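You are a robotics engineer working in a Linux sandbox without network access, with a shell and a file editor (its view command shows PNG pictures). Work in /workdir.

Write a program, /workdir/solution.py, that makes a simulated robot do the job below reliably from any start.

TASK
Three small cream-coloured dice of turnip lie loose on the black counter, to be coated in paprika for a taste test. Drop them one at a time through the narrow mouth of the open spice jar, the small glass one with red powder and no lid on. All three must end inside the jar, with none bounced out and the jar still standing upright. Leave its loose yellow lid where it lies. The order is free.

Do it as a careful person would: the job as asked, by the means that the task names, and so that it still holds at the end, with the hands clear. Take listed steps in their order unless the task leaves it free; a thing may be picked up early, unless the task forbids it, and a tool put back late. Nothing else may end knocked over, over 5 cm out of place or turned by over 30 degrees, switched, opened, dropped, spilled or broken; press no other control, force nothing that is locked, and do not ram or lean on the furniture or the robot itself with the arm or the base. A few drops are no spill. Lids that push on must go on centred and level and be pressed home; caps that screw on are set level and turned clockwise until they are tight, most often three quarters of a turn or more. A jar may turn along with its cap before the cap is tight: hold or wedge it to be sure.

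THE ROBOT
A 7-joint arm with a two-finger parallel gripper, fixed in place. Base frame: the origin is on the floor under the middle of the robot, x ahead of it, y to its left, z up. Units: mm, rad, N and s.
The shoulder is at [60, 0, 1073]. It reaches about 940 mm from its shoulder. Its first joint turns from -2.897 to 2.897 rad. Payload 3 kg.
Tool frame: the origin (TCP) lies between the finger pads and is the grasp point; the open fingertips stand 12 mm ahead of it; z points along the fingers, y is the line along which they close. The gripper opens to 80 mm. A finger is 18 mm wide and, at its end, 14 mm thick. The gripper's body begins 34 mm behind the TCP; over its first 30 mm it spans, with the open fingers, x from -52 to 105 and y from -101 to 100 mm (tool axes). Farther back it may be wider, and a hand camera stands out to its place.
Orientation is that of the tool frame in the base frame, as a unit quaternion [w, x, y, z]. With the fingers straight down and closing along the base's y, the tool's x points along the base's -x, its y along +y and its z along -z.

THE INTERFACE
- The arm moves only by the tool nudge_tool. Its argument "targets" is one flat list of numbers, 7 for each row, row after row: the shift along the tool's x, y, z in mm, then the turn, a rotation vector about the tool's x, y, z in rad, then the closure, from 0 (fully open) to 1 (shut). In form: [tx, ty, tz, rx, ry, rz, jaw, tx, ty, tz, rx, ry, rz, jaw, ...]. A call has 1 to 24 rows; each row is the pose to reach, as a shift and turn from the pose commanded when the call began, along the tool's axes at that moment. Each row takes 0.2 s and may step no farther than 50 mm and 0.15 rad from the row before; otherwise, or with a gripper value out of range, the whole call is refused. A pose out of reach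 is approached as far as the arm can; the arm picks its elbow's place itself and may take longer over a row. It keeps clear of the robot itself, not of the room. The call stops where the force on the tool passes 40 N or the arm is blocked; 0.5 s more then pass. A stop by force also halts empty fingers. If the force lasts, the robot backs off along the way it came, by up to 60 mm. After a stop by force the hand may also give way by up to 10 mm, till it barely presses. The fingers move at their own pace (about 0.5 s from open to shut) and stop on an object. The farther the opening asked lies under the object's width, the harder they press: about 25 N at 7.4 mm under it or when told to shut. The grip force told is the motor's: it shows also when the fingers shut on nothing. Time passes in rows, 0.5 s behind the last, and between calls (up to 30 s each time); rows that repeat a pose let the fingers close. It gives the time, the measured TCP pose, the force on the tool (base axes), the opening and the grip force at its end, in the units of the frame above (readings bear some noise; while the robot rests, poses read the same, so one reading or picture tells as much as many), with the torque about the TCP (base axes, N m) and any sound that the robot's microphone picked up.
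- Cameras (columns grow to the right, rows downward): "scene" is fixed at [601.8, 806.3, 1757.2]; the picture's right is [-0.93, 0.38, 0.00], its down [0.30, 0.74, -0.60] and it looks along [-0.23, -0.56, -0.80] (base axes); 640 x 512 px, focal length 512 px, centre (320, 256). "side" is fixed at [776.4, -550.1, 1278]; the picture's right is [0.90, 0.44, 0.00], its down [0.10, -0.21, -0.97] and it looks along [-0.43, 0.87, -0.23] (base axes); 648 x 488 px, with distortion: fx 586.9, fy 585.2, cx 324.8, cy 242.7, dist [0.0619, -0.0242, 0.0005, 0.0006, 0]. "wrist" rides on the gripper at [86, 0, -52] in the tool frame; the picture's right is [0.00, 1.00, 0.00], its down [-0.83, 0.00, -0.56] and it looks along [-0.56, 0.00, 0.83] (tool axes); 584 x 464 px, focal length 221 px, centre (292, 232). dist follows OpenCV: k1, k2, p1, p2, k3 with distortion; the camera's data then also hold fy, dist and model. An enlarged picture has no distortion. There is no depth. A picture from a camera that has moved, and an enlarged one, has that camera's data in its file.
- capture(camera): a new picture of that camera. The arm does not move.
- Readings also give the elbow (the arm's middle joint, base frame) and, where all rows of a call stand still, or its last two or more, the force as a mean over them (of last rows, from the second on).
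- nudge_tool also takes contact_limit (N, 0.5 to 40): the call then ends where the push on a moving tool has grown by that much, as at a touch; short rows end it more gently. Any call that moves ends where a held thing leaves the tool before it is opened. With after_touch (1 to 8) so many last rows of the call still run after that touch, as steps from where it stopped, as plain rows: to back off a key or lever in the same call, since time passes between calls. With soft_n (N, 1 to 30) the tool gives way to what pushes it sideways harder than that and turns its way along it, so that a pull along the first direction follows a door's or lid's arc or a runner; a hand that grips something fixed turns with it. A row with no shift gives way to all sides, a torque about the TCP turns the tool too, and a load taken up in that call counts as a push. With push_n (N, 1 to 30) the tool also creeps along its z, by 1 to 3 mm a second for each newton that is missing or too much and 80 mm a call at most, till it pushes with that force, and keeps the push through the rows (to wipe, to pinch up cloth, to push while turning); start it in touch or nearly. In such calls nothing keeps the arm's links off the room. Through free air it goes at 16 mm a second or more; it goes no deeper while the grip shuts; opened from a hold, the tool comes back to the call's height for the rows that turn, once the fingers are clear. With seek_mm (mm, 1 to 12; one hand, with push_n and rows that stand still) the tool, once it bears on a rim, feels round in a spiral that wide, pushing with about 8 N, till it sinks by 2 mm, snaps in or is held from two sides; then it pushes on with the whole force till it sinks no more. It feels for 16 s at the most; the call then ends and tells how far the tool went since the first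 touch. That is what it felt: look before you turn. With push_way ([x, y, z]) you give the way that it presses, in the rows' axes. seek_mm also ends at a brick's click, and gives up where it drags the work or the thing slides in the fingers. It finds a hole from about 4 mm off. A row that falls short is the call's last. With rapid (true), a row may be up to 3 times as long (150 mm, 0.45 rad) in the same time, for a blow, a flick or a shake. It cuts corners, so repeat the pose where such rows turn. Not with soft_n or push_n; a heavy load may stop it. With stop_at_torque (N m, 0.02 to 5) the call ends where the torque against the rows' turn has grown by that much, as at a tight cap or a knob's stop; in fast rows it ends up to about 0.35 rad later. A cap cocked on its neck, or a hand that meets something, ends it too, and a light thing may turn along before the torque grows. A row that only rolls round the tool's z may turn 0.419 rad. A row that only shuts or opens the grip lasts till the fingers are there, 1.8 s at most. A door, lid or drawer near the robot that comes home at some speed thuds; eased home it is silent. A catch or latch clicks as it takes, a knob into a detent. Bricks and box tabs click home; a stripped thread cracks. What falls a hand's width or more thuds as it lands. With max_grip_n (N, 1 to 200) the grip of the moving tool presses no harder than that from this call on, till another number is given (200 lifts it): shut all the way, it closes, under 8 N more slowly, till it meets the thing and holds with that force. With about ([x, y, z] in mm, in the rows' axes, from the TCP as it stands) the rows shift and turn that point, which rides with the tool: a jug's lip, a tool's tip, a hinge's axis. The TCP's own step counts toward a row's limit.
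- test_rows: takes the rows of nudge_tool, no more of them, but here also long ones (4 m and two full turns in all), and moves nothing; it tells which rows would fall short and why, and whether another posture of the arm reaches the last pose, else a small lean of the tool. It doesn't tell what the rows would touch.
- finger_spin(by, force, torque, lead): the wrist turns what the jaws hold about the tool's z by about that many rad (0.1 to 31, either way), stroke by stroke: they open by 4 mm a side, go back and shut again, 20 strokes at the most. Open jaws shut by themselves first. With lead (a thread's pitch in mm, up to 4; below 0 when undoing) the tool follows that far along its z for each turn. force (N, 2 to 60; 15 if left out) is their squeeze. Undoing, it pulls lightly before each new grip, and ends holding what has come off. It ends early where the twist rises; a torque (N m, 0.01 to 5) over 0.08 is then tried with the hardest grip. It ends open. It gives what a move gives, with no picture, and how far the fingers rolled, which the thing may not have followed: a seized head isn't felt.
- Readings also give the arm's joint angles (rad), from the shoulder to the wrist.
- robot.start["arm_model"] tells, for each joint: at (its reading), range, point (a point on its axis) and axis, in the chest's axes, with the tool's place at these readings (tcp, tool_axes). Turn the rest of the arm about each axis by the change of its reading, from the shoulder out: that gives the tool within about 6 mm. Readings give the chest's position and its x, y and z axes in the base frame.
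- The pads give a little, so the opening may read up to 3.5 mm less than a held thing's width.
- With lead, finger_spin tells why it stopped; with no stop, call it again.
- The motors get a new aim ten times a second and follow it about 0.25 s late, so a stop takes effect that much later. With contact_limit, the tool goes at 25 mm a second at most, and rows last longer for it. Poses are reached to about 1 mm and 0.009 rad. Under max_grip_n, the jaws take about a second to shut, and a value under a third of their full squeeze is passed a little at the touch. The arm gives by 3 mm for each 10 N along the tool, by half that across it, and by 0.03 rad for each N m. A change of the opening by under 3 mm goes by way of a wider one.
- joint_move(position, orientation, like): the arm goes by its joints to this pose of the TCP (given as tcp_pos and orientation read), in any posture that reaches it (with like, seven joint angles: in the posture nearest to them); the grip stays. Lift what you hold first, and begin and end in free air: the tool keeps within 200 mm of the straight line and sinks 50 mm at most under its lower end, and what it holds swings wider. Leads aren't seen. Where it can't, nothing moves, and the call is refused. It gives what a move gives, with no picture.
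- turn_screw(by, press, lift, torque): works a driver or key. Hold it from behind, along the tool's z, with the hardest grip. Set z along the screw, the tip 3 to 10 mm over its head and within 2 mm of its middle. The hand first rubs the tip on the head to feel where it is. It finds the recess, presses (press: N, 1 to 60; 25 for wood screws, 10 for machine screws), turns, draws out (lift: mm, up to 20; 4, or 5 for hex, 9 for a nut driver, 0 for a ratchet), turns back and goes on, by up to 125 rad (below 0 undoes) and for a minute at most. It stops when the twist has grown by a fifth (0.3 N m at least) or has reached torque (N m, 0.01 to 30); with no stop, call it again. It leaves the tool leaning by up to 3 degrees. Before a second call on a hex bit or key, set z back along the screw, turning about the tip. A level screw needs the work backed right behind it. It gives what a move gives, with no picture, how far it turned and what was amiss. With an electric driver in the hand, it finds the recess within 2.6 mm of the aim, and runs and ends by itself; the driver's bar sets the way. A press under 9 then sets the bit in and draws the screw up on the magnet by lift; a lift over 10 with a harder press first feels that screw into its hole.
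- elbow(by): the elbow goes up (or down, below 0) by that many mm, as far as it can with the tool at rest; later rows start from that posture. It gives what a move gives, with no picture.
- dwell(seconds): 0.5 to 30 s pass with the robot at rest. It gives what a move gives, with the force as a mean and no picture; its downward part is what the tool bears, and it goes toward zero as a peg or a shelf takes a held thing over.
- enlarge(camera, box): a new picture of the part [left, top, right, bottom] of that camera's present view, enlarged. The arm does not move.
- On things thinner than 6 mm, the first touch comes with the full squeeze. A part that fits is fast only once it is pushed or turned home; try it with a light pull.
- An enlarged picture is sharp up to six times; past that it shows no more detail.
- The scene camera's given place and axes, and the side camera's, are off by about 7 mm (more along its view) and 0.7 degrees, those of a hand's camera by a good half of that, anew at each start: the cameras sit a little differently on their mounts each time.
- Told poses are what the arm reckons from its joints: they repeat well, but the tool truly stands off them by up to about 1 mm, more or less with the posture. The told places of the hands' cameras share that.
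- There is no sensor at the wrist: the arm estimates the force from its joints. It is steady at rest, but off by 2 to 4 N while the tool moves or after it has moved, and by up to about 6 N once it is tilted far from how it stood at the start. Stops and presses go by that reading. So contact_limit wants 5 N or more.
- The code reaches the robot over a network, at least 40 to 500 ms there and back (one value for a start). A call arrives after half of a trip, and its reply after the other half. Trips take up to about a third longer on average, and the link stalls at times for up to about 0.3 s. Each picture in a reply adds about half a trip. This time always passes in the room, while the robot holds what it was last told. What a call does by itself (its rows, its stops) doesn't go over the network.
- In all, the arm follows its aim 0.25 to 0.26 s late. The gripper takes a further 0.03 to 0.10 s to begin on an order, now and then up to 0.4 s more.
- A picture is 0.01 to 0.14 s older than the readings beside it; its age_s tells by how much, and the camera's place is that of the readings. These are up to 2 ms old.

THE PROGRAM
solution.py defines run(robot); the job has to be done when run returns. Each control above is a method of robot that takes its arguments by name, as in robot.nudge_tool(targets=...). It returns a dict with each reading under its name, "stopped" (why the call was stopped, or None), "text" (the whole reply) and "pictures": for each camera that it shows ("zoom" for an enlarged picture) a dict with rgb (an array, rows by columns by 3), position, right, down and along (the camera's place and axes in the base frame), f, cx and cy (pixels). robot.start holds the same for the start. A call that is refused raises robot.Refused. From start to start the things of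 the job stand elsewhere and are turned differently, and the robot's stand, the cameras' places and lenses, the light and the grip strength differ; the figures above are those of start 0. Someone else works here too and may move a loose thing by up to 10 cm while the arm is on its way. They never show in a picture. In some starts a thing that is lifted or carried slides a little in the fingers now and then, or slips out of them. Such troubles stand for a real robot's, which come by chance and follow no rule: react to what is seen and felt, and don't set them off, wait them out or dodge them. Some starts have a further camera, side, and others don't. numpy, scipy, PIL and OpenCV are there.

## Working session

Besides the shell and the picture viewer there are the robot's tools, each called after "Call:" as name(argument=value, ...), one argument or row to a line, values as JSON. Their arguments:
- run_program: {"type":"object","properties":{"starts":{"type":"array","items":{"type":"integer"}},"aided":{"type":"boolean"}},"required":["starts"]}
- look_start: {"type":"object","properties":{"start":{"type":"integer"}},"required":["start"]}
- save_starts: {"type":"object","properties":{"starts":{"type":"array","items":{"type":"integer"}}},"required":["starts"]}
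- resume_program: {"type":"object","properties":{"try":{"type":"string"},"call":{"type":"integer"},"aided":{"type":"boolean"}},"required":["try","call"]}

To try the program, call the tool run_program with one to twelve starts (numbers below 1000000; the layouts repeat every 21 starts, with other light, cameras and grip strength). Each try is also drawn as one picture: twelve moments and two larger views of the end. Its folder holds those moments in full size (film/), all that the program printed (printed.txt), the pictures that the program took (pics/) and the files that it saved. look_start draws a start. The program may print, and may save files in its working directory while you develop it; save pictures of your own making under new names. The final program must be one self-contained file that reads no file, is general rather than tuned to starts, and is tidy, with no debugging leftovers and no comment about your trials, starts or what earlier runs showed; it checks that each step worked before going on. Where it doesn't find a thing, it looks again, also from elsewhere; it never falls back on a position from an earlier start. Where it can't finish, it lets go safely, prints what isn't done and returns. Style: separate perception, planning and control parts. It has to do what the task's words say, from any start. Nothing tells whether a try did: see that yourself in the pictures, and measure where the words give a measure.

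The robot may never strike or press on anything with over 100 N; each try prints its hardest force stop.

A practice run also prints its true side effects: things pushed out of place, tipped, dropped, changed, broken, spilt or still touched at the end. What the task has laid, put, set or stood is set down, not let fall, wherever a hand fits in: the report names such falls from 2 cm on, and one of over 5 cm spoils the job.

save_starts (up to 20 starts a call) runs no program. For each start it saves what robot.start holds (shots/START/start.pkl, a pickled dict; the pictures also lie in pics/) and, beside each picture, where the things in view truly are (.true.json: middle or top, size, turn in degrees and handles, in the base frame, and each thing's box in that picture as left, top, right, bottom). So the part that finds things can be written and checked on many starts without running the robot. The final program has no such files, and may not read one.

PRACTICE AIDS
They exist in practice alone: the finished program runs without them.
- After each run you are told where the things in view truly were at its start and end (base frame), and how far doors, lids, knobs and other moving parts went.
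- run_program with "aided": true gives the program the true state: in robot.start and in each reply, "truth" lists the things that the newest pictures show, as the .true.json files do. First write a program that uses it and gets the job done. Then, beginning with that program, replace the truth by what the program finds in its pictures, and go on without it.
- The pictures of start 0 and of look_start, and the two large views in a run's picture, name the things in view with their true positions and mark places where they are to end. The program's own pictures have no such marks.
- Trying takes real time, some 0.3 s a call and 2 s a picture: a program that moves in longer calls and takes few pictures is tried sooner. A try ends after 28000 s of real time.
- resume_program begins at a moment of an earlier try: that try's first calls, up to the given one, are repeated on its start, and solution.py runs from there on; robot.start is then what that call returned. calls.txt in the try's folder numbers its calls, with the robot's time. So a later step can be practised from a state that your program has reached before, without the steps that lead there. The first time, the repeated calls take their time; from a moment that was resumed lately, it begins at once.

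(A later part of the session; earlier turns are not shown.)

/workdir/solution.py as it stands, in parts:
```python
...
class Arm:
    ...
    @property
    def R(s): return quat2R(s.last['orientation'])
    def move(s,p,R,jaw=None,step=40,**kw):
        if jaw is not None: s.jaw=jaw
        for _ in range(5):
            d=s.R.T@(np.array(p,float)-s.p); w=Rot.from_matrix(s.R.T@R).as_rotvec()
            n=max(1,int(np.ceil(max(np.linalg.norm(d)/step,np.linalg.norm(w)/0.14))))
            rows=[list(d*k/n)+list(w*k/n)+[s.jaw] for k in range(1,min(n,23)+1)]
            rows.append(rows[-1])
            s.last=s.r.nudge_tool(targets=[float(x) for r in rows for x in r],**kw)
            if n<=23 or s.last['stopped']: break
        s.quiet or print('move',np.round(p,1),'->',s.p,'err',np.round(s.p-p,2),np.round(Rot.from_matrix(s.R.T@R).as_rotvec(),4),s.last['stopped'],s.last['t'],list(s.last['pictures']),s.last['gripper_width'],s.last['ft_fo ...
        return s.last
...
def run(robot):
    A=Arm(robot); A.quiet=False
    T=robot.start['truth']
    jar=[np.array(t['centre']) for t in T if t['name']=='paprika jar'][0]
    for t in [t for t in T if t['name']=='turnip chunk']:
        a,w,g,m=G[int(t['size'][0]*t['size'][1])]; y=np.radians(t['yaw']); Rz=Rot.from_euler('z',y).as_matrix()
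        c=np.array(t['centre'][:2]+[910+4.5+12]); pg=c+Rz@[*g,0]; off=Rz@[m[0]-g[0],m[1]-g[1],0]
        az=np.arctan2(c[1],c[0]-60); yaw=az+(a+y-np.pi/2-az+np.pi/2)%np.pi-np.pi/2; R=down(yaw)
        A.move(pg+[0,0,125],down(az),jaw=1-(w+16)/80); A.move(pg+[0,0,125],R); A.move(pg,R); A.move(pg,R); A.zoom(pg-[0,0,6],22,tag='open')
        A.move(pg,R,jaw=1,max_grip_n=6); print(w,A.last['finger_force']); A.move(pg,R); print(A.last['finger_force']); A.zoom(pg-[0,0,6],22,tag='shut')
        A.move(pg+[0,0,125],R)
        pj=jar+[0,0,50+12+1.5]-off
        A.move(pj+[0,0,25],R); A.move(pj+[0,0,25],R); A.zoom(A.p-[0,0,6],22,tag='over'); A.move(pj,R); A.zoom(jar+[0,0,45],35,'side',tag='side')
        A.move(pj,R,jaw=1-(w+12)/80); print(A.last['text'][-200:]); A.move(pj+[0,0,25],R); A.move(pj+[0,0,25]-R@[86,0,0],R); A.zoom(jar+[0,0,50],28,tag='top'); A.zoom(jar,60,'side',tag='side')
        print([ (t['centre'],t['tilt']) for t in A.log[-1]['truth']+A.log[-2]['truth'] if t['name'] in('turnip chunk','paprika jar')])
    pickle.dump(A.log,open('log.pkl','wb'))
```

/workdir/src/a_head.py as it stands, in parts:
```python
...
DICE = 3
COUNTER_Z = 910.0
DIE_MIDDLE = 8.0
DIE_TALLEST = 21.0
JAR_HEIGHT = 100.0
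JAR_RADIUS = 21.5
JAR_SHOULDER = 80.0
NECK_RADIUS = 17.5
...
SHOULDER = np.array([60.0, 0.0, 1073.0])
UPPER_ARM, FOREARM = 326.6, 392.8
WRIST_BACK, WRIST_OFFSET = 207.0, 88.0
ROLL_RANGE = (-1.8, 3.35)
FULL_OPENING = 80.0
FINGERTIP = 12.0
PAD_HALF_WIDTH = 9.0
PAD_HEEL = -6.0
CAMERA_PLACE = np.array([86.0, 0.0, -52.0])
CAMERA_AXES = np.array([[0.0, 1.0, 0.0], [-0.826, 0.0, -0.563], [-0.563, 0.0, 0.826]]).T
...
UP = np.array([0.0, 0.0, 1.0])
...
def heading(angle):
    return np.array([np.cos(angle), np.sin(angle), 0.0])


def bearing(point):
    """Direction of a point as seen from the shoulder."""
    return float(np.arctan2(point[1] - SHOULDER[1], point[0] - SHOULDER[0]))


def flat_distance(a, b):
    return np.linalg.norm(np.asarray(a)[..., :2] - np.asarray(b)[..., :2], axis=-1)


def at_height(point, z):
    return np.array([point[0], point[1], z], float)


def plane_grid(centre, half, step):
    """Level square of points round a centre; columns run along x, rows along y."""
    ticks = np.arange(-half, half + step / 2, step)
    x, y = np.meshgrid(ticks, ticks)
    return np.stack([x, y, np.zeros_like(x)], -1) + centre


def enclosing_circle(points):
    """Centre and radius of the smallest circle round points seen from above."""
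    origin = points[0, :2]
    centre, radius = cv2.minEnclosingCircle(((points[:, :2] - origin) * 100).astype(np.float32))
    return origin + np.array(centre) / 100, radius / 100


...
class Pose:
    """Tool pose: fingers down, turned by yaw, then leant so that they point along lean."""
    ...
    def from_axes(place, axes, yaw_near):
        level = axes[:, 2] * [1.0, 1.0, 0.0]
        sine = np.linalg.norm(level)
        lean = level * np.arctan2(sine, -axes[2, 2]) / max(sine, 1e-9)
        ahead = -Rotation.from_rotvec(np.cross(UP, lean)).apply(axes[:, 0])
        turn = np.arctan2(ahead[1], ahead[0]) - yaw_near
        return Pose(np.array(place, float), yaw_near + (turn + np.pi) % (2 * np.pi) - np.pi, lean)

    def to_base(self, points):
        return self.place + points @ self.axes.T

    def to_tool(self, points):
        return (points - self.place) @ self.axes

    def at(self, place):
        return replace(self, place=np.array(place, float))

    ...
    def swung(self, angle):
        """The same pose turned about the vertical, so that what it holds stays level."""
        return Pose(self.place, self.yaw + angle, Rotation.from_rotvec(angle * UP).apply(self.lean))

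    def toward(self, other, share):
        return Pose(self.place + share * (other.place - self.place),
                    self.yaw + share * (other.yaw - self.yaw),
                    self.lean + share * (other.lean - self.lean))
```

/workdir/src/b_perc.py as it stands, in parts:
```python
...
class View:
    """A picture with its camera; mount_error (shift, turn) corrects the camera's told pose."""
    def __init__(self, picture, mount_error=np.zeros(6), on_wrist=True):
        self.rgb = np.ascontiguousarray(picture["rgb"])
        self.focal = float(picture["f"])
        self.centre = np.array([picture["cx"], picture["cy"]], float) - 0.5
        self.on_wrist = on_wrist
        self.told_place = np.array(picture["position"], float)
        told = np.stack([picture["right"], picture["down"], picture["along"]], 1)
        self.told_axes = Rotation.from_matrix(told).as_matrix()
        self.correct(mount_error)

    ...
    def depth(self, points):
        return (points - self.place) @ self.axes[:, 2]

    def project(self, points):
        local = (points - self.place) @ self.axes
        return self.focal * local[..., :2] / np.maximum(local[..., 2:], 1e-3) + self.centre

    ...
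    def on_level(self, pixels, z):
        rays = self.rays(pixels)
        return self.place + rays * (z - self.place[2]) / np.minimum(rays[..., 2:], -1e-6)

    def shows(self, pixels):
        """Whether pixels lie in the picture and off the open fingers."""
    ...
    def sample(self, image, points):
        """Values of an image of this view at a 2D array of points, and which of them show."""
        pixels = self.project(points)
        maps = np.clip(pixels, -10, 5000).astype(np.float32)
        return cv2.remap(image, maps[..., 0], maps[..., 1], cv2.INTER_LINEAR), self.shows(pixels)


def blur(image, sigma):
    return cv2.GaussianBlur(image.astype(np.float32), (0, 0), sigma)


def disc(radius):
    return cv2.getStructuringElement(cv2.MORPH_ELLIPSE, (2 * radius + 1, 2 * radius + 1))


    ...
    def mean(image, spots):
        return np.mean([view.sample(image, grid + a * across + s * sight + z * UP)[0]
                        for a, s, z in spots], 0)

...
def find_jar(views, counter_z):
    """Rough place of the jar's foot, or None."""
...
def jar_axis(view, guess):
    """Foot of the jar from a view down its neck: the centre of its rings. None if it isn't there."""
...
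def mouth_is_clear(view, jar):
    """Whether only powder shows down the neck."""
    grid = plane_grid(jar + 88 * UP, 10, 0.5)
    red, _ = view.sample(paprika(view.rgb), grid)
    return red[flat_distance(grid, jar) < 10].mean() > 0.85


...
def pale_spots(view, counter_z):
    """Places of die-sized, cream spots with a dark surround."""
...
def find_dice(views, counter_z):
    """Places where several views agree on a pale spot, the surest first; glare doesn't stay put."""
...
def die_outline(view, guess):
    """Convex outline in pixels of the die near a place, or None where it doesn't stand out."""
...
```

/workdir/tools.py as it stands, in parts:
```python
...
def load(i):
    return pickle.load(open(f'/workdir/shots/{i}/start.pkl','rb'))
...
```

View /workdir/pics/a.png

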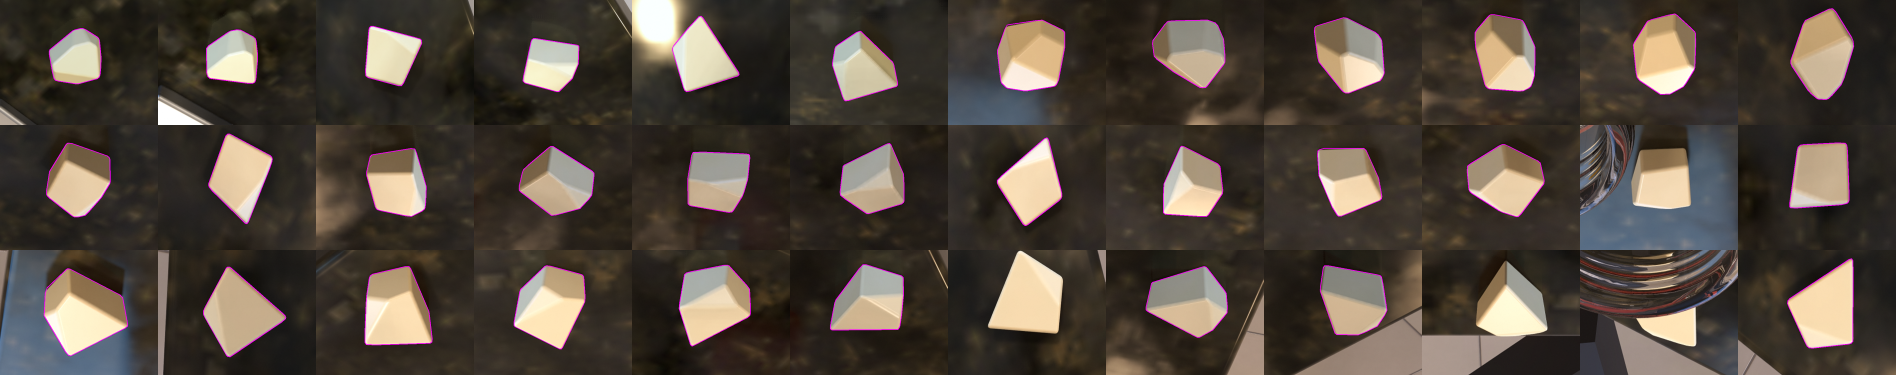

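```bash
cd /workdir/src; cat > c_perc2.py <<'E'
@dataclass
class Die:
    """A die on the counter, as the convex body that fills its outlines."""
    corners: np.ndarray
    faces: np.ndarray  # rows (normal, offset), negative inside
    centre: np.ndarray


def carve_die(sightings, guess, counter_z):
    """The die that (view, outline) pairs show, or None if they don't show one and the same die."""
    faces = [[0, 0, -1, counter_z], [0, 0, 1, -counter_z - DIE_TALLEST]]
    for view, outline in sightings:
        rays = view.rays(outline)
        normals = np.cross(rays, np.roll(rays, -1, 0))
        normals /= np.linalg.norm(normals, axis=1, keepdims=True)
        normals *= -np.sign(normals @ rays.mean(0))[:, None]
        faces.extend(np.c_[normals, -normals @ view.place])
    faces = np.array(faces)
    trials = plane_grid(at_height(guess, counter_z + 6), 12, 2.0).reshape(-1, 3)
    inner = trials[(trials @ faces[:, :3].T + faces[:, 3]).max(1).argmin()]
    try:
        corners = HalfspaceIntersection(faces, inner).intersections
        volume = ConvexHull(corners).volume
    except QhullError:
        return None
    for view, outline in sightings:
        carved = cv2.contourArea(silhouette(view, corners).astype(np.float32))
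        if carved < 0.88 * cv2.contourArea(outline.astype(np.float32)):
            return None
    centre, radius = enclosing_circle(corners)
    if not (8.5 < radius < 16.5 and 1500 < volume < 9000):
        return None
    return Die(corners, faces, at_height(centre, counter_z + DIE_MIDDLE))


def silhouette(view, corners):
    return cv2.convexHull(view.project(corners).astype(np.float32))[:, 0].astype(float)


def outline_centre(view, outline, z):
    return at_height(enclosing_circle(view.on_level(outline, z))[0], z)


# ---- The counter and what else is on it ----------------------------------------------

def dark(view):
    return blur(view.rgb[..., 0], 1.2) < 105


class Surroundings:
    """The counter's extent, and how far points are from anything paler than the counter."""

    def __init__(self, views, jar):
        self.counter_z = jar[2]
        grid = plane_grid(jar, 900, 6.0)
        votes, shown = map(np.array, zip(*[view.sample(dark(view).astype(np.float32), grid)
                                           for view in views]))
        bare = ((votes * shown).sum(0) > 0.6 * shown.sum(0)).astype(np.uint8)
        count, labels = cv2.connectedComponents(cv2.morphologyEx(bare, cv2.MORPH_OPEN, disc(2)))
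        near_jar = np.bincount(labels[flat_distance(grid, jar) < 150], minlength=count + 1)
        cells = grid[labels == 1 + near_jar[1:].argmax()][:, :2]
        cells = np.vstack([cells, plane_grid(jar, 20, 40.0).reshape(-1, 3)[:, :2]])
        self.borders = ConvexHull(cells).equations
        self.maps = []
        for view in views:
            self.add(view)

    def inset(self, points):
        """How far inside the counter's edge points lie."""
        return -(points[..., :2] @ self.borders[:, :2].T + self.borders[:, 2]).max(-1)

    def add(self, view):
        pixels = np.indices(view.rgb.shape[:2])[::-1].transpose(1, 2, 0).astype(float)
        spots = view.on_level(pixels, self.counter_z)
        floor = (self.inset(spots) < 8) & (flat_distance(spots, SHOULDER) < 950)
        free = dark(view) | floor | ~view.shows(pixels)
        self.maps.append((view, cv2.distanceTransform(free.astype(np.uint8), cv2.DIST_L2, 3)))

    def clearance(self, points):
        """Distance of points from clutter, by the view that shows the widest gap."""
        widest = np.full(len(points), -1.0)
        for view, gaps in self.maps:
            gap, shown = view.sample(gaps, points[None])
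            widest = np.maximum(widest, np.where(shown[0], gap[0] * view.depth(points) / view.focal, -1))
        return np.where(widest < 0, 100.0, widest)


E
cat > d_plan.py <<'E'
# ======================================================================================
# Planning
# ======================================================================================

TIP_OVER_COUNTER = 4.0
TIP_OVER_RIM = 2.2
TRAVEL_HEIGHT = JAR_HEIGHT + 20.0
JAW_PLAY = 7.0  # between each open finger and the die


def box_points(xs, ys, zs, step=9.0):
    """Points on the surface of a box."""
    ticks = [np.linspace(a, b, int(np.ceil(abs(b - a) / step)) + 1) for a, b in (xs, ys, zs)]
    points = np.stack(np.meshgrid(*ticks), -1).reshape(-1, 3)
    return points[((points == points.min(0)) | (points == points.max(0))).any(1)]


def hand_body():
    palm = box_points((-1, 1), (-102, 102), (-108, -34), 12.0)
    palm[:, 0] *= np.interp(palm[:, 2], [-108, -34], [29, 20])
    housing = box_points((-52, -26), (-17, 17), (-81, -43))
    camera = box_points((-13, 13), (-13, 13), (-26, 1)) @ CAMERA_AXES.T + CAMERA_PLACE
    stalk = np.linspace([28, 0, -90], [82, 0, -67], 8)
    flange = [46 * heading(a) - z * UP for a in np.arange(0, 6.2, 0.4) for z in (108, 140, 175)]
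    return np.vstack([palm, housing, camera, stalk + [0, 6, 0], stalk - [0, 6, 0], flange])


HAND_BODY = hand_body()


def finger_points(opening):
    tip = box_points((-PAD_HALF_WIDTH, PAD_HALF_WIDTH), (0, 14), (PAD_HEEL, FINGERTIP))
    knuckle = box_points((-11, 11), (12, 27), (-34, -17), 15.0)
    finger = np.vstack([tip, knuckle]) + [0, opening / 2, 0]
    return np.vstack([finger, finger * [1, -1, 1]])


def hand_points(opening):
    return np.vstack([finger_points(opening), HAND_BODY])


OPEN_HAND = hand_points(FULL_OPENING)


def lowest(pose, points=OPEN_HAND):
    return pose.to_base(points)[:, 2].min()


def lifted_clear(pose, counter_z):
    """The pose, raised if need be till the whole hand passes over the jar."""
    return pose.at(pose.place + UP * max(0.0, counter_z + TRAVEL_HEIGHT - lowest(pose)))


def wrist_place(pose):
    along = pose.axes[:, 2]
    behind = pose.place - WRIST_BACK * along
    inward = SHOULDER - behind
    inward -= (inward @ along) * along
    return behind + WRIST_OFFSET * inward / np.linalg.norm(inward)


def in_reach(pose):
    stretch = np.linalg.norm(wrist_place(pose) - SHOULDER)
    roll = pose.yaw - bearing(pose.place)
    return 260 < stretch < UPPER_ARM + FOREARM - 5 and ROLL_RANGE[0] < roll < ROLL_RANGE[1]


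def forearm_points(pose):
    """Points along the underside of wrist and forearm, with the elbow up."""
    wrist = wrist_place(pose)
    span = np.linalg.norm(wrist - SHOULDER)
    along = (wrist - SHOULDER) / span
    ahead = min((UPPER_ARM ** 2 - FOREARM ** 2 + span ** 2) / (2 * span), UPPER_ARM)
    side = np.cross(along, UP) / np.linalg.norm(np.cross(along, UP))
    elbow = SHOULDER + ahead * along + np.sqrt(UPPER_ARM ** 2 - ahead ** 2) * np.cross(side, along)
    line = np.vstack([np.linspace(pose.to_base(-WRIST_BACK * UP), wrist, 4), np.linspace(wrist, elbow, 14)])
    return np.vstack([line + 90 * np.sin(a) * side - 75 * np.cos(a) * UP for a in np.linspace(-1.5, 1.5, 9)])


def jar_clearance(points, jar):
    """Least distance of points from the jar."""
    radial, height = flat_distance(points, jar), points[:, 2] - jar[2]
    return min(np.hypot(np.maximum(radial - radius, 0), np.maximum(height - top, 0)).min()
               for radius, top in ((JAR_RADIUS, JAR_SHOULDER), (NECK_RADIUS, JAR_HEIGHT)))


def crowding(clearances, wanted):
    """Cost of points that are nearer to something than wanted."""
    return float((np.clip(1 - np.asarray(clearances) / wanted, 0, 1) ** 2).sum())


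def leaning(place, yaw, lean):
    """Pose that leans about the closing line; a positive lean raises the camera."""
    return Pose(np.array(place, float), yaw, -lean * heading(yaw))


def turn_between(a, b):
    return abs(a.yaw - b.yaw) + np.linalg.norm(a.lean - b.lean)


# ---- Viewpoints ----------------------------------------------------------------------

def survey_poses(direction, counter_z, spread, radius=505.0, height=380.0, lean=0.0):
    """High poses that look outward over the counter."""
    return [leaning(at_height(SHOULDER + radius * heading(direction + turn), counter_z + height),
                    direction + turn, lean) for turn in spread]


def calibration_poses(jar):
    """Poses that see the counter round the jar with the camera turned and tilted in many ways."""
    direction = bearing(jar)
    middle = at_height(SHOULDER + 540 * heading(direction), jar[2])
    return [leaning(middle + height * UP - back * heading(direction + roll), direction + roll, lean)
            for roll, lean, height, back in ((-1.3, 0.0, 240, 40), (0.0, 0.4, 200, -40),
                                             (1.3, 0.0, 200, 20), (2.6, 0.4, 240, -20))]


def viewpoints(target, toward_eye, now, around, over_counter=False):
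    """Poses, the best first, whose camera sees a target from a given direction."""
    counter_z, ranked = around.counter_z, []
    yaws = np.r_[now.yaw, bearing(target) + np.arange(-1.75, 3.4, 0.25)]
    for yaw, lean in itertools.product(yaws, (0.0, 0.3, 0.6, 0.8)):
        pose = leaning(np.zeros(3), yaw, lean)
        sight = -toward_eye @ pose.axes @ CAMERA_AXES
        if sight[2] <= 0 or abs(sight[0] / sight[2]) > 1.0 or not -0.75 < sight[1] / sight[2] < 0.12:
            continue
        eye = pose.to_base(CAMERA_PLACE)
        eye_z = counter_z + TRAVEL_HEIGHT + eye[2] - lowest(pose)
        distance = max((eye_z - target[2]) / toward_eye[2], 110.0)
        pose = pose.at(target + distance * toward_eye - eye)
        if not in_reach(pose):
            continue
        crowd = crowding(around.clearance(pose.to_base(HAND_BODY[::3])), 15.0)
        cost = turn_between(pose, now) + 1.5 * lean + 0.1 * crowd
        if over_counter:
            cost += 3 * crowding(around.inset(pose.place), 60.0)
        ranked.append((cost, crowd, pose))
    ranked.sort(key=lambda entry: entry[0])
    return [(crowd, pose) for _, crowd, pose in ranked]


def jar_in_sightline(target, toward_eye, jar):
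    line = target + np.arange(-20.0, 160.0, 4.0)[:, None] * toward_eye
    return jar_clearance(line, jar) < 15


def slant_directions(target, jar):
    """Directions from which to see a die's sides, starting on the robot's side."""
    turns = np.radians([180, 150, 210, 120, 240, 90, 270, 60, 300])
    directions = [0.62 * heading(bearing(target) + turn) + 0.785 * UP for turn in turns]
    return [direction for direction in directions if not jar_in_sightline(target, direction, jar)]


# ---- Grasps --------------------------------------------------------------------------

@dataclass
class Grasp:
    pose: Pose
    width: float
    cost: float

    @property
    def opening(self):
        return self.width + 2 * JAW_PLAY


PAD = np.array([[x, 0.0, z] for x in np.arange(-PAD_HALF_WIDTH, PAD_HALF_WIDTH + 0.5)
                for z in np.arange(PAD_HEEL, FINGERTIP + 0.5)])


def fit_grasp(die, yaw, lean, counter_z):
    """Centre the pads on a die; the cost is low where they meet broad, parallel sides."""
    pose = leaning(np.zeros(3), yaw, lean)
    pad = pose.to_base(PAD)
    bottom = pad[:, 2].min()
    working = pad[:, 2] < bottom + 7
    pose = pose.at(at_height(die.centre - pad[working].mean(0), counter_z + TIP_OVER_COUNTER - bottom))
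    closing = pose.axes[:, 1]
    slope = die.faces[:, :3] @ closing
    slope[abs(slope) < 1e-6] = 1e-6
    crossing = -(pose.to_base(PAD) @ die.faces[:, :3].T + die.faces[:, 3]) / slope
    left, right = crossing[:, slope < 0].max(1), crossing[:, slope > 0].min(1)
    meets = right > left
    if not meets.any():
        return None
    width = right[meets].max() - left[meets].min()
    middle = (right[meets].max() + left[meets].min()) / 2
    low = meets & (pad[:, 2] < bottom + 9)
    bearing_area = np.exp(-(width - (right - left)[low]) / 1.2).sum()
    cost = 0.35 * width - np.log(0.5 + bearing_area)
    return Grasp(pose.at(pose.place + middle * closing), width, cost)


def plan_grasps(die, jar, around):
    """Grasps, the best first, that are in reach and keep the hand off jar, counter and clutter."""
    counter_z, grasps = around.counter_z, []
    yaws = bearing(die.centre) + np.arange(*ROLL_RANGE, np.radians(4))
    for yaw, lean in itertools.product(yaws, np.radians([0, -10, 10, -20, 20, 30, 38, 44, 49])):
        grasp = fit_grasp(die, yaw, lean, counter_z)
        if grasp is None or not in_reach(grasp.pose) or not in_reach(lifted_clear(grasp.pose, counter_z)):
            continue
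        fingers = grasp.pose.to_base(finger_points(grasp.opening))
        body = grasp.pose.to_base(HAND_BODY)
        arm = forearm_points(grasp.pose)
        gap = jar_clearance(np.vstack([fingers, body, arm]), jar)
        if gap < 5 or body[:, 2].min() < counter_z + 5 or arm[:, 2].min() < counter_z + 15:
            continue
        body = body[flat_distance(body, jar) > 45]
        fingers = fingers[flat_distance(fingers, die.centre) > 20]
        grasp.cost += (1.6 * abs(lean) + 3.0 * crowding(gap, 22.0)
                       + 0.05 * crowding(around.clearance(body), 18.0)
                       + 0.5 * crowding(around.clearance(fingers), 5.0)
                       + 0.1 * abs(yaw - bearing(die.centre) - 0.4))
        grasps.append(grasp)
    return sorted(grasps, key=lambda grasp: grasp.cost)


# ---- Letting go ----------------------------------------------------------------------

def over_mouth(pose, held, jar):
    """Shift a pose till the held die (tool frame) is centred in the mouth, fingertips just over it."""
    centre, _ = enclosing_circle(pose.to_base(held))
    rise = jar[2] + JAR_HEIGHT + TIP_OVER_RIM - lowest(pose, PAD)
    return pose.at(pose.place + np.r_[jar[:2] - centre, rise])


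def drop_poses(level, held, jar, now):
    """Release poses, the best first; the die stays level unless the jar is too far for that."""
    ranked = []
    yaws = np.r_[now.yaw, bearing(jar) + np.arange(-1.75, 3.4, 0.25)]
    for yaw, extra in itertools.product(yaws, (0.0, 0.2, 0.4)):
        pose = level.swung(yaw - level.yaw)
        pose = over_mouth(replace(pose, lean=pose.lean + extra * heading(bearing(jar))), held, jar)
        if in_reach(pose) and in_reach(lifted_clear(pose, jar[2])):
            ranked.append((abs(yaw - now.yaw) + 30 * extra, pose))
    return [pose for _, pose in sorted(ranked, key=lambda entry: entry[0])]


def parking_spots(near, jar, around):
    """Free places on the counter, the best first, where a die is easy to take from any side."""
    spots = plane_grid(at_height(near, around.counter_z + DIE_MIDDLE), 300, 15.0).reshape(-1, 3)
    spots = spots[(around.inset(spots) > 45) & (flat_distance(spots, jar) > 90)]
    cost = (flat_distance(spots, near) + 4 * np.maximum(0, flat_distance(spots, SHOULDER) - 700)
            + 3 * np.maximum(0, 150 - flat_distance(spots, jar))
            + 3 * np.maximum(0, 80 - around.inset(spots))
            + 8 * np.maximum(0, 60 - around.clearance(spots)))
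    return spots[np.argsort(cost)]


E
cat > e_ctrl.py <<'E'
# ======================================================================================
# Control
# ======================================================================================

GRIP_FORCE = 6.0
TOUCH_FORCE = 9.0
MOST_ROUNDS = 14


class Setback(Exception):
    """A step didn't work; the job looks round again and carries on."""


class Arm:
    """Moves the tool between poses and takes pictures."""

    def __init__(self, robot):
        self.robot = robot
        self.reading = robot.start
        self.closure = 0.0
        self.counter_z = COUNTER_Z
        self.mount_error = np.zeros(6)
        self.aim = self._measure(bearing(robot.start["tcp_pos"]) + np.mean(ROLL_RANGE))

    def _measure(self, yaw_near):
        w, x, y, z = self.reading["orientation"]
        return Pose.from_axes(self.reading["tcp_pos"], Rotation.from_quat([x, y, z, w]).as_matrix(), yaw_near)

    @property
    def pose(self):
        return self._measure(self.aim.yaw)

    @property
    def opening(self):
        return self.reading["gripper_width"]

    def _rows(self, poses):
        rows, last = [], np.zeros(3)
        for pose in poses:
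            turn = Rotation.from_matrix(self.aim.axes.T @ pose.axes).as_rotvec()
            if np.linalg.norm(turn - last) > np.pi:
                turn *= 1 - 2 * np.pi / np.linalg.norm(turn)
            last = turn
            rows += [*self.aim.to_tool(pose.place), *turn, self.closure]
        return [float(value) for value in rows]

    def _follow(self, poses, **options):
        """Run poses as rows; the aim is kept in step with what the arm reports."""
        for first in range(0, len(poses), 22):
            part = poses[first:first + 22]
            self.reading = self.robot.nudge_tool(targets=self._rows(part), **options)
            reached = self._measure(self.aim.yaw + (part[-1].yaw - self.aim.yaw) / 2)
            miss = np.linalg.norm(reached.place - part[-1].place)
            if self.reading["stopped"] or miss > 4 or turn_between(reached, part[-1]) > 0.05:
                self.aim = reached
                raise Setback(self.reading["stopped"] or "the arm fell short of a pose")
            self.aim = part[-1].toward(reached, 0.4)

    @staticmethod
    def _line(start, goal, step):
        length = max(np.linalg.norm(goal.place - start.place) / step, turn_between(start, goal) / 0.13)
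        count = int(np.ceil(1.25 * length)) + 1
        speeds = np.minimum(1.0, np.minimum(np.arange(count) + 1, count - np.arange(count)) / (0.2 * count))
        return [start.toward(goal, share) for share in np.cumsum(speeds) / speeds.sum()]

    def _route(self, goal, step):
        """Straight up out of the things on the counter, then over them to the goal."""
        start = lifted_clear(self.aim, self.counter_z)
        rise = self._line(self.aim, start, step) if start.place[2] > self.aim.place[2] + 2 else []
        return rise + [lifted_clear(pose, self.counter_z) for pose in self._line(start, goal, step)]

    def can_reach(self, goal):
        """Whether the arm gets over a pose and then down to it."""
        route = self._route(lifted_clear(goal, self.counter_z), 40.0)
        poses = [route[k] for k in np.linspace(0, len(route) - 1, min(len(route), 20)).astype(int)]
        return "every row is in reach" in self.robot.test_rows(targets=self._rows(poses + [goal]))["text"]

    def first_reachable(self, options, pose_of=lambda option: option, tries=8):
        return next((option for option in options[:tries] if self.can_reach(pose_of(option))), None)

    def travel(self, goal):
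        self._follow(self._route(goal, 28.0 if self.closure == 1.0 else 42.0))

    def shift(self, goal, **options):
        self._follow(self._line(self.aim, goal, 25.0), **options)

    def lower(self, goal):
        """Go down to a pose, stopping at any touch."""
        self.shift(goal, contact_limit=TOUCH_FORCE)

    def settle(self, goal, tolerance=0.6):
        for _ in range(3):
            if np.linalg.norm(self.pose.place - goal.place) < tolerance:
                return
            self._follow([goal] * 2)

    def open_to(self, opening):
        self.closure = float(np.clip(1 - opening / FULL_OPENING, 0.0, 0.99))
        self._follow([self.aim] * 3)

    def grip(self):
        """Shut the fingers gently till they press and rest."""
        self.closure = 1.0
        for _ in range(5):
            before = self.opening
            self._follow([self.aim] * 4, max_grip_n=GRIP_FORCE)
            if self.reading["finger_force"] > 0.5 * GRIP_FORCE and before - self.opening < 1.0:
                return

    def holds_die(self):
        return self.closure == 1.0 and 9 < self.opening < 30

    def look(self, camera="wrist"):
        return self.view_of(self.robot.capture(camera=camera)["pictures"][camera], camera)

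    def view_of(self, picture, camera):
        on_wrist = camera == "wrist"
        return View(picture, self.mount_error if on_wrist else np.zeros(6), on_wrist)

    def look_closely(self, point, half):
        """An enlarged wrist view that spans half mm to each side of a point."""
        lens = self.robot.start["pictures"]["wrist"]
        pose = self.pose
        axes = pose.axes @ CAMERA_AXES
        view = View({**lens, "position": pose.to_base(CAMERA_PLACE), "right": axes[:, 0],
                     "down": axes[:, 1], "along": axes[:, 2]}, self.mount_error)
        size = np.array(view.rgb.shape[1::-1])
        reach = np.clip(half * view.focal * np.linalg.norm(point - view.place) / view.depth(point) ** 2, 38, 200)
        middle = np.clip(view.project(point), reach, size - reach)
        box = [int(value) for value in (*(middle - reach), *(middle + reach))]
        return View(self.robot.enlarge(camera="wrist", box=box)["pictures"]["zoom"], self.mount_error)


class Job:
    """Looks round, takes a die, drops it in, and so on till the counter is clear."""

    def __init__(self, robot):
        self.arm = Arm(robot)
        self.direction = self.first_direction(robot.start["pictures"])
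        self.calibrated = False
        self.jar = None
        self.around = None
        self.level = None  # a pose in which the held die lies as it lay on the counter
        self.inside = 0
        self.failures = []  # places where a try came to nothing
        self.not_dice = []

    def first_direction(self, pictures):
        """Where the start pictures suggest that the things are."""
        views = [self.arm.view_of(pictures[camera], camera) for camera in ("scene", "wrist")]
        jar = find_jar(views[:1], COUNTER_Z)
        if jar is not None:
            return bearing(jar)
        spots = [spot for view in views for spot in pale_spots(view, COUNTER_Z)]
        return bearing(np.median(spots, 0) if spots else self.arm.pose.place)

    # ---- Looking round ----

    def views_from(self, poses):
        views = []
        for pose in poses:
            if in_reach(pose) and self.arm.can_reach(pose):
                self.arm.travel(pose)
                views.append(self.arm.look())
        return views

    def survey(self, thorough):
        """Find the jar and the dice afresh; returns the dice's places."""
        arm = self.arm
        arm.open_to(FULL_OPENING)
        spread = [-0.4, 0.0, 0.4] if bearing(arm.pose.place) < self.direction else [0.4, 0.0, -0.4]
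        poses = survey_poses(self.direction, arm.counter_z, spread)
        if thorough:
            wider = np.linspace(-0.7, 0.7, 5) * np.sign(spread[0])
            poses += survey_poses(self.direction, arm.counter_z, wider, 560.0, 300.0, 0.25)
        views = self.views_from(poses)
        self.jar = find_jar(views, arm.counter_z) if views else None
        if self.jar is None:
            raise Setback("the jar is not in sight")
        self.direction = bearing(self.jar)
        if not self.calibrated:
            views += self.views_from(calibration_poses(self.jar))
            self.calibrate(views)
        self.around = Surroundings(views, self.jar)
        return [place for place in find_dice(views, arm.counter_z) if self.around.inset(place) > -5
                and sum(flat_distance(place, other) < 12 for other in self.not_dice) < 2]

    def calibrate(self, views):
        found = calibrate(views, SHOULDER + 570 * heading(self.direction))
        if found is None:
            raise Setback("the wrist camera could not be calibrated")
        self.arm.mount_error, self.arm.counter_z = found
        self.calibrated = True
        self.jar = at_height(self.jar, self.arm.counter_z)

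    def go_to_see(self, target, toward_eye, most_crowding=np.inf):
        options = viewpoints(target, toward_eye, self.arm.aim, self.around, self.arm.holds_die())
        pose = self.arm.first_reachable([pose for crowd, pose in options if crowd <= most_crowding], tries=4)
        if pose is not None:
            self.arm.travel(pose)
        return pose is not None

    def measure_jar(self):
        """Look down the jar's neck till the camera is over its axis; returns that view."""
        for _ in range(4):
            rim = self.jar + JAR_HEIGHT * UP
            if not self.go_to_see(rim, UP):
                raise Setback("the jar is out of reach")
            view = self.arm.look_closely(rim, 28)
            axis = jar_axis(view, self.jar)
            if axis is None:
                self.find_jar_again()
                continue
            self.jar = axis
            if flat_distance(axis, view.place) < 5:
                return view
        raise Setback("the jar's mouth could not be measured")

    def find_jar_again(self):
        arm = self.arm
        inward = at_height(SHOULDER + 505 * heading(bearing(self.jar)), arm.counter_z + 260)
        poses = [Pose(inward + side * heading(bearing(self.jar) + np.pi / 2), bearing(self.jar))
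                 for side in (-70, 70)]
        views = self.views_from(poses)
        jar = find_jar(views, arm.counter_z) if views else None
        if jar is None:
            raise Setback("the jar is not in sight")
        self.jar = jar

    def study_die(self, place):
        """Outline a die from above and from three sides; returns the sightings and the die."""
        arm, sightings, done = self.arm, [], []
        waiting = [UP] + slant_directions(place, self.jar)
        misses = 0
        while waiting and len(sightings) < 4 and misses < 4:
            gaps = [min([np.linalg.norm(way - other) for other in done], default=0) for way in waiting]
            toward_eye = waiting.pop(int(np.argmax(np.round(gaps, 2))))
            if not self.go_to_see(place, toward_eye, 4.0 if done else np.inf):
                continue
            view = arm.look_closely(place, 26)
            outline = die_outline(view, place)
            if outline is None:
                misses += 1
                continue
            if not sightings:
                place = outline_centre(view, outline, place[2])
                self.around.add(arm.look())
            sightings.append((view, outline))
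            done.append(toward_eye)
        die = carve_die(sightings, place, arm.counter_z) if len(sightings) > 1 else None
        if die is None:
            self.not_dice.append(place)
            raise Setback("a close look shows no die there")
        return sightings, die

    # ---- Handling ----

    def pick(self, place):
        """Take the die near a place; returns its corners in the tool frame."""
        arm = self.arm
        sightings, die = self.study_die(place)
        self.inside = min(self.inside, DICE - 1)
        grasps = plan_grasps(die, self.jar, self.around)
        grasp = arm.first_reachable(grasps, lambda grasp: grasp.pose, tries=20)
        if grasp is None:
            raise Setback("no grasp is in reach and clear")
        print(f"die at {die.centre[:2].round(1)}, {grasp.width:.1f} mm wide")
        arm.travel(lifted_clear(grasp.pose, arm.counter_z))
        arm.open_to(grasp.opening)
        arm.look()
        arm.lower(grasp.pose)
        arm.settle(grasp.pose)
        arm.look_closely(die.centre, 20)
        arm.grip()
        if not arm.holds_die():
            raise Setback("the fingers shut on nothing")
        arm.look_closely(die.centre, 20)
        self.level = arm.pose
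        return self.level.to_tool(die.corners)

    def drop(self, held):
        arm = self.arm
        self.measure_jar()
        release = arm.first_reachable(drop_poses(self.level, held, self.jar, arm.aim))
        if release is None:
            raise Setback("the jar's mouth is out of reach")
        arm.travel(lifted_clear(release, arm.counter_z))
        arm.look()
        arm.look_closely(arm.pose.to_base(held).mean(0), 20)
        if not arm.holds_die():
            raise Setback("the die has left the fingers")
        arm.lower(release)
        arm.settle(release)
        arm.look_closely(arm.pose.to_base(held).mean(0), 20)
        arm.open_to(arm.opening + 12)
        print("heard", arm.reading.get("heard"))
        if not mouth_is_clear(self.measure_jar(), self.jar):
            raise Setback("something lies in the jar's mouth")
        self.inside += 1
        print(f"{self.inside} of {DICE} dice dropped in, jar at {self.jar[:2].round(1)}")

    def put_down(self):
        """Set the held die on a free place of the counter."""
        arm = self.arm
        poses = [self.level.swung(bearing(spot) - bearing(self.level.place)).at(at_height(spot, self.level.place[2]))
                 for spot in parking_spots(arm.pose.place, self.jar, self.around)[:60]]
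        clear = [pose for pose in poses if in_reach(pose) and jar_clearance(
            np.vstack([pose.to_base(hand_points(45.0)), forearm_points(pose)]), self.jar) > 15]
        pose = arm.first_reachable(clear) or self.level
        arm.travel(lifted_clear(pose, arm.counter_z))
        try:
            arm.lower(pose.at(pose.place + 0.5 * UP))
        except Setback:
            pass  # the die has met the counter a little early
        arm.open_to(arm.opening + 2 * JAW_PLAY)

    def make_safe(self):
        """Empty the hand and raise it over the things."""
        arm = self.arm
        for _ in range(3):
            try:
                if arm.holds_die() and self.level is not None:
                    self.put_down()
                arm.shift(lifted_clear(arm.aim, arm.counter_z))
                return
            except Setback as why:
                print(f"setback: {why}")

    def run(self):
        """Returns whether all dice went in and none is left on the counter."""
        thorough = False
        for _ in range(MOST_ROUNDS):
            place = None
            try:
                places = self.survey(thorough)
                if not places and (thorough or self.inside >= DICE):
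                    break
                thorough = not places
                if places:
                    place = min(places, key=lambda p: sum(flat_distance(p, f) < 30 for f in self.failures))
                    self.drop(self.pick(place))
            except Setback as why:
                print(f"setback: {why}")
                thorough = self.jar is None
                if place is not None:
                    self.failures.append(place)
                self.make_safe()
        return self.inside >= DICE


def run(robot):
    job = Job(robot)
    try:
        job.run()
    except robot.Refused as why:
        print(f"the robot refused a call: {why}")
        job.make_safe()
    if job.inside >= DICE:
        print("done: all three dice are in the jar")
    else:
        print(f"not done: only {job.inside} of {DICE} dice are known to be in the jar")
E
cat > z_debug.py <<'E'


# ---- debugging
import pickle as _pk, time as _tm
_LOG=[]
def _wrap(cls,name,note):
    f=getattr(cls,name)
    def g(self,*a,**k):
        r=f(self,*a,**k); note(self,r,*a,**k); return r
    setattr(cls,name,g)
def _pic(self,r,*a,**k):
    import sys
    _LOG.append(dict(kind='pic',who=sys._getframe(2).f_code.co_name,zoom=r.focal>300 and r.on_wrist,t=self.reading['t'],
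        pic=dict(rgb=cv2.imencode('.png',r.rgb)[1],f=r.focal,cx=r.centre[0]+.5,cy=r.centre[1]+.5,position=r.told_place,right=r.told_axes[:,0],down=r.told_axes[:,1],along=r.told_axes[:,2]),
        on_wrist=r.on_wrist,err=self.mount_error,z=self.counter_z,pose=(self.pose.place,self.pose.yaw,self.pose.lean),w=self.opening,closure=self.closure,args=a))
_wrap(Arm,'look',_pic); _wrap(Arm,'look_closely',_pic)
_wrap(Job,'calibrate',lambda s,r,*a: print('  cal',s.arm.mount_error[:3].round(1),np.degrees(s.arm.mount_error[3:]).round(2),round(s.arm.counter_z,2)))
_wrap(Job,'survey',lambda s,r,*a: print('  survey t',s.arm.reading['t'],'jar',s.jar[:2].round(),[p[:2].round().tolist() for p in r]))
def _st(s,r,*a):
    _LOG.append(dict(kind='die',corners=r[1].corners,faces=r[1].faces,centre=r[1].centre)); print('  views',len(r[0]),'dia',round(2*enclosing_circle(r[1].corners)[1],1),'t',s.arm.reading['t'])
_wrap(Job,'study_die',_st)
def _gr(s,r):
    p=s.pose; print('  grip w',s.opening,'F',s.reading['finger_force'],'roll',round(np.degrees(p.yaw-bearing(p.place))),'lean',round(np.degrees(-p.lean@heading(p.yaw))),'t',s.reading['t'])
_wrap(Arm,'grip',_gr)
_wrap(Arm,'can_reach',lambda s,r,g: r or print('  unreachable',g.place.round(),round(np.degrees(g.yaw-bearing(g.place))),np.degrees(g.lean).round()))
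_run=run
def run(robot):
    try: _run(robot)
    finally: _pk.dump(_LOG,open('log.pkl','wb'))
E
cd ..; cat > build.sh <<'E'
#!/bin/bash
cd /workdir; cat src/a_head.py src/b_perc.py src/c_perc2.py src/d_plan.py src/e_ctrl.py > core.py
cp core.py solution.py; [ "$1" = final ] || cat src/z_debug.py >> solution.py
python3 -c "import solution"
E
chmod +x build.sh; ./build.sh; cat > t_grasp.py <<'E'
from core import *
import pickle,time
for P in pickle.load(open('models.pkl','rb')):
    P=P+[400,400,910]; c,r=enclosing_circle(P); d=Die(P,np.unique(ConvexHull(P).equations.round(4),axis=0),at_height(c,918))
    for lean in (0,20,44):
        G=[fit_grasp(d,np.radians(a-90),np.radians(lean),910) for a in range(0,180,8)]
        if lean==0: print('w   ',' '.join(f'{g.width:4.1f}' for g in G))
        print(f'c{lean:3d}',' '.join(f'{g.cost:4.1f}' for g in G))
E
python3 t_grasp.py
```

```text
w    20.1 20.0 21.0 21.6 22.4 23.0 23.3 23.2 22.7 21.9 21.3 20.9 20.1 19.2 18.6 18.1 17.9 18.8 19.4 19.8 20.3 20.5 20.2
c  0  3.5  3.3  4.2  4.6  5.2  5.5  5.5  5.7  5.7  5.2  4.9  4.9  4.4  3.8  3.3  2.8  2.6  3.6  4.0  4.1  4.1  4.2  3.8
c 20  3.6  3.3  4.1  4.5  5.3  5.6  5.7  5.9  6.2  5.8  5.2  5.1  4.7  4.3  3.6  2.9  2.6  3.6  4.1  4.0  4.0  4.1  3.8
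c 44  3.6  3.4  4.1  4.6  5.2  5.6  5.7  5.9  5.8  5.4  5.2  5.1  4.8  4.2  3.8  3.3  2.8  3.6  4.1  4.2  4.2  4.3  3.9
w    19.8 19.3 18.2 18.5 18.8 20.1 21.4 22.1 22.8 22.9 22.5 21.9 20.7 19.4 17.9 16.4 16.4 17.4 18.5 19.3 19.9 20.1 20.0
c  0  4.3  4.0  2.8  3.1  3.1  4.5  5.7  5.9  6.0  5.6  6.2  6.4  5.9  4.9  3.6  2.0  2.1  3.1  4.0  4.5  4.5  4.2  4.3
c 20  4.7  4.1  3.0  3.0  3.2  4.6  5.7  6.2  6.1  5.8  6.3  6.6  6.1  5.0  3.8  2.2  2.3  3.3  4.3  4.6  4.7  4.5  4.6
c 44  4.5  4.0  3.1  3.1  3.4  4.4  5.6  6.2  5.9  5.7  6.2  6.4  6.0  4.8  3.4  2.1  2.4  3.4  4.3  4.8  4.8  4.4  4.5
w    20.8 20.5 21.1 21.7 22.1 23.4 24.4 25.1 25.0 24.6 24.0 22.6 21.1 19.9 19.4 18.7 19.8 21.1 21.8 22.2 22.3 21.7 21.2
c  0  4.3  3.9  4.5  4.7  4.7  6.0  6.6  6.7  6.4  6.8  7.0  6.0  4.7  4.0  3.8  3.2  4.4  5.5  5.8  5.5  5.4  5.0  4.7
c 20  4.6  4.3  4.6  4.8  4.7  5.9  6.8  6.8  6.7  7.2  7.2  6.5  5.1  4.4  4.1  3.3  4.3  5.2  5.8  5.6  5.4  5.2  4.7
c 44  4.5  4.0  4.6  5.0  5.1  6.1  6.6  6.7  6.5  7.1  7.3  6.5  5.2  4.3  3.8  3.2  4.1  5.1  5.9  5.8  5.6  5.4  4.8
```

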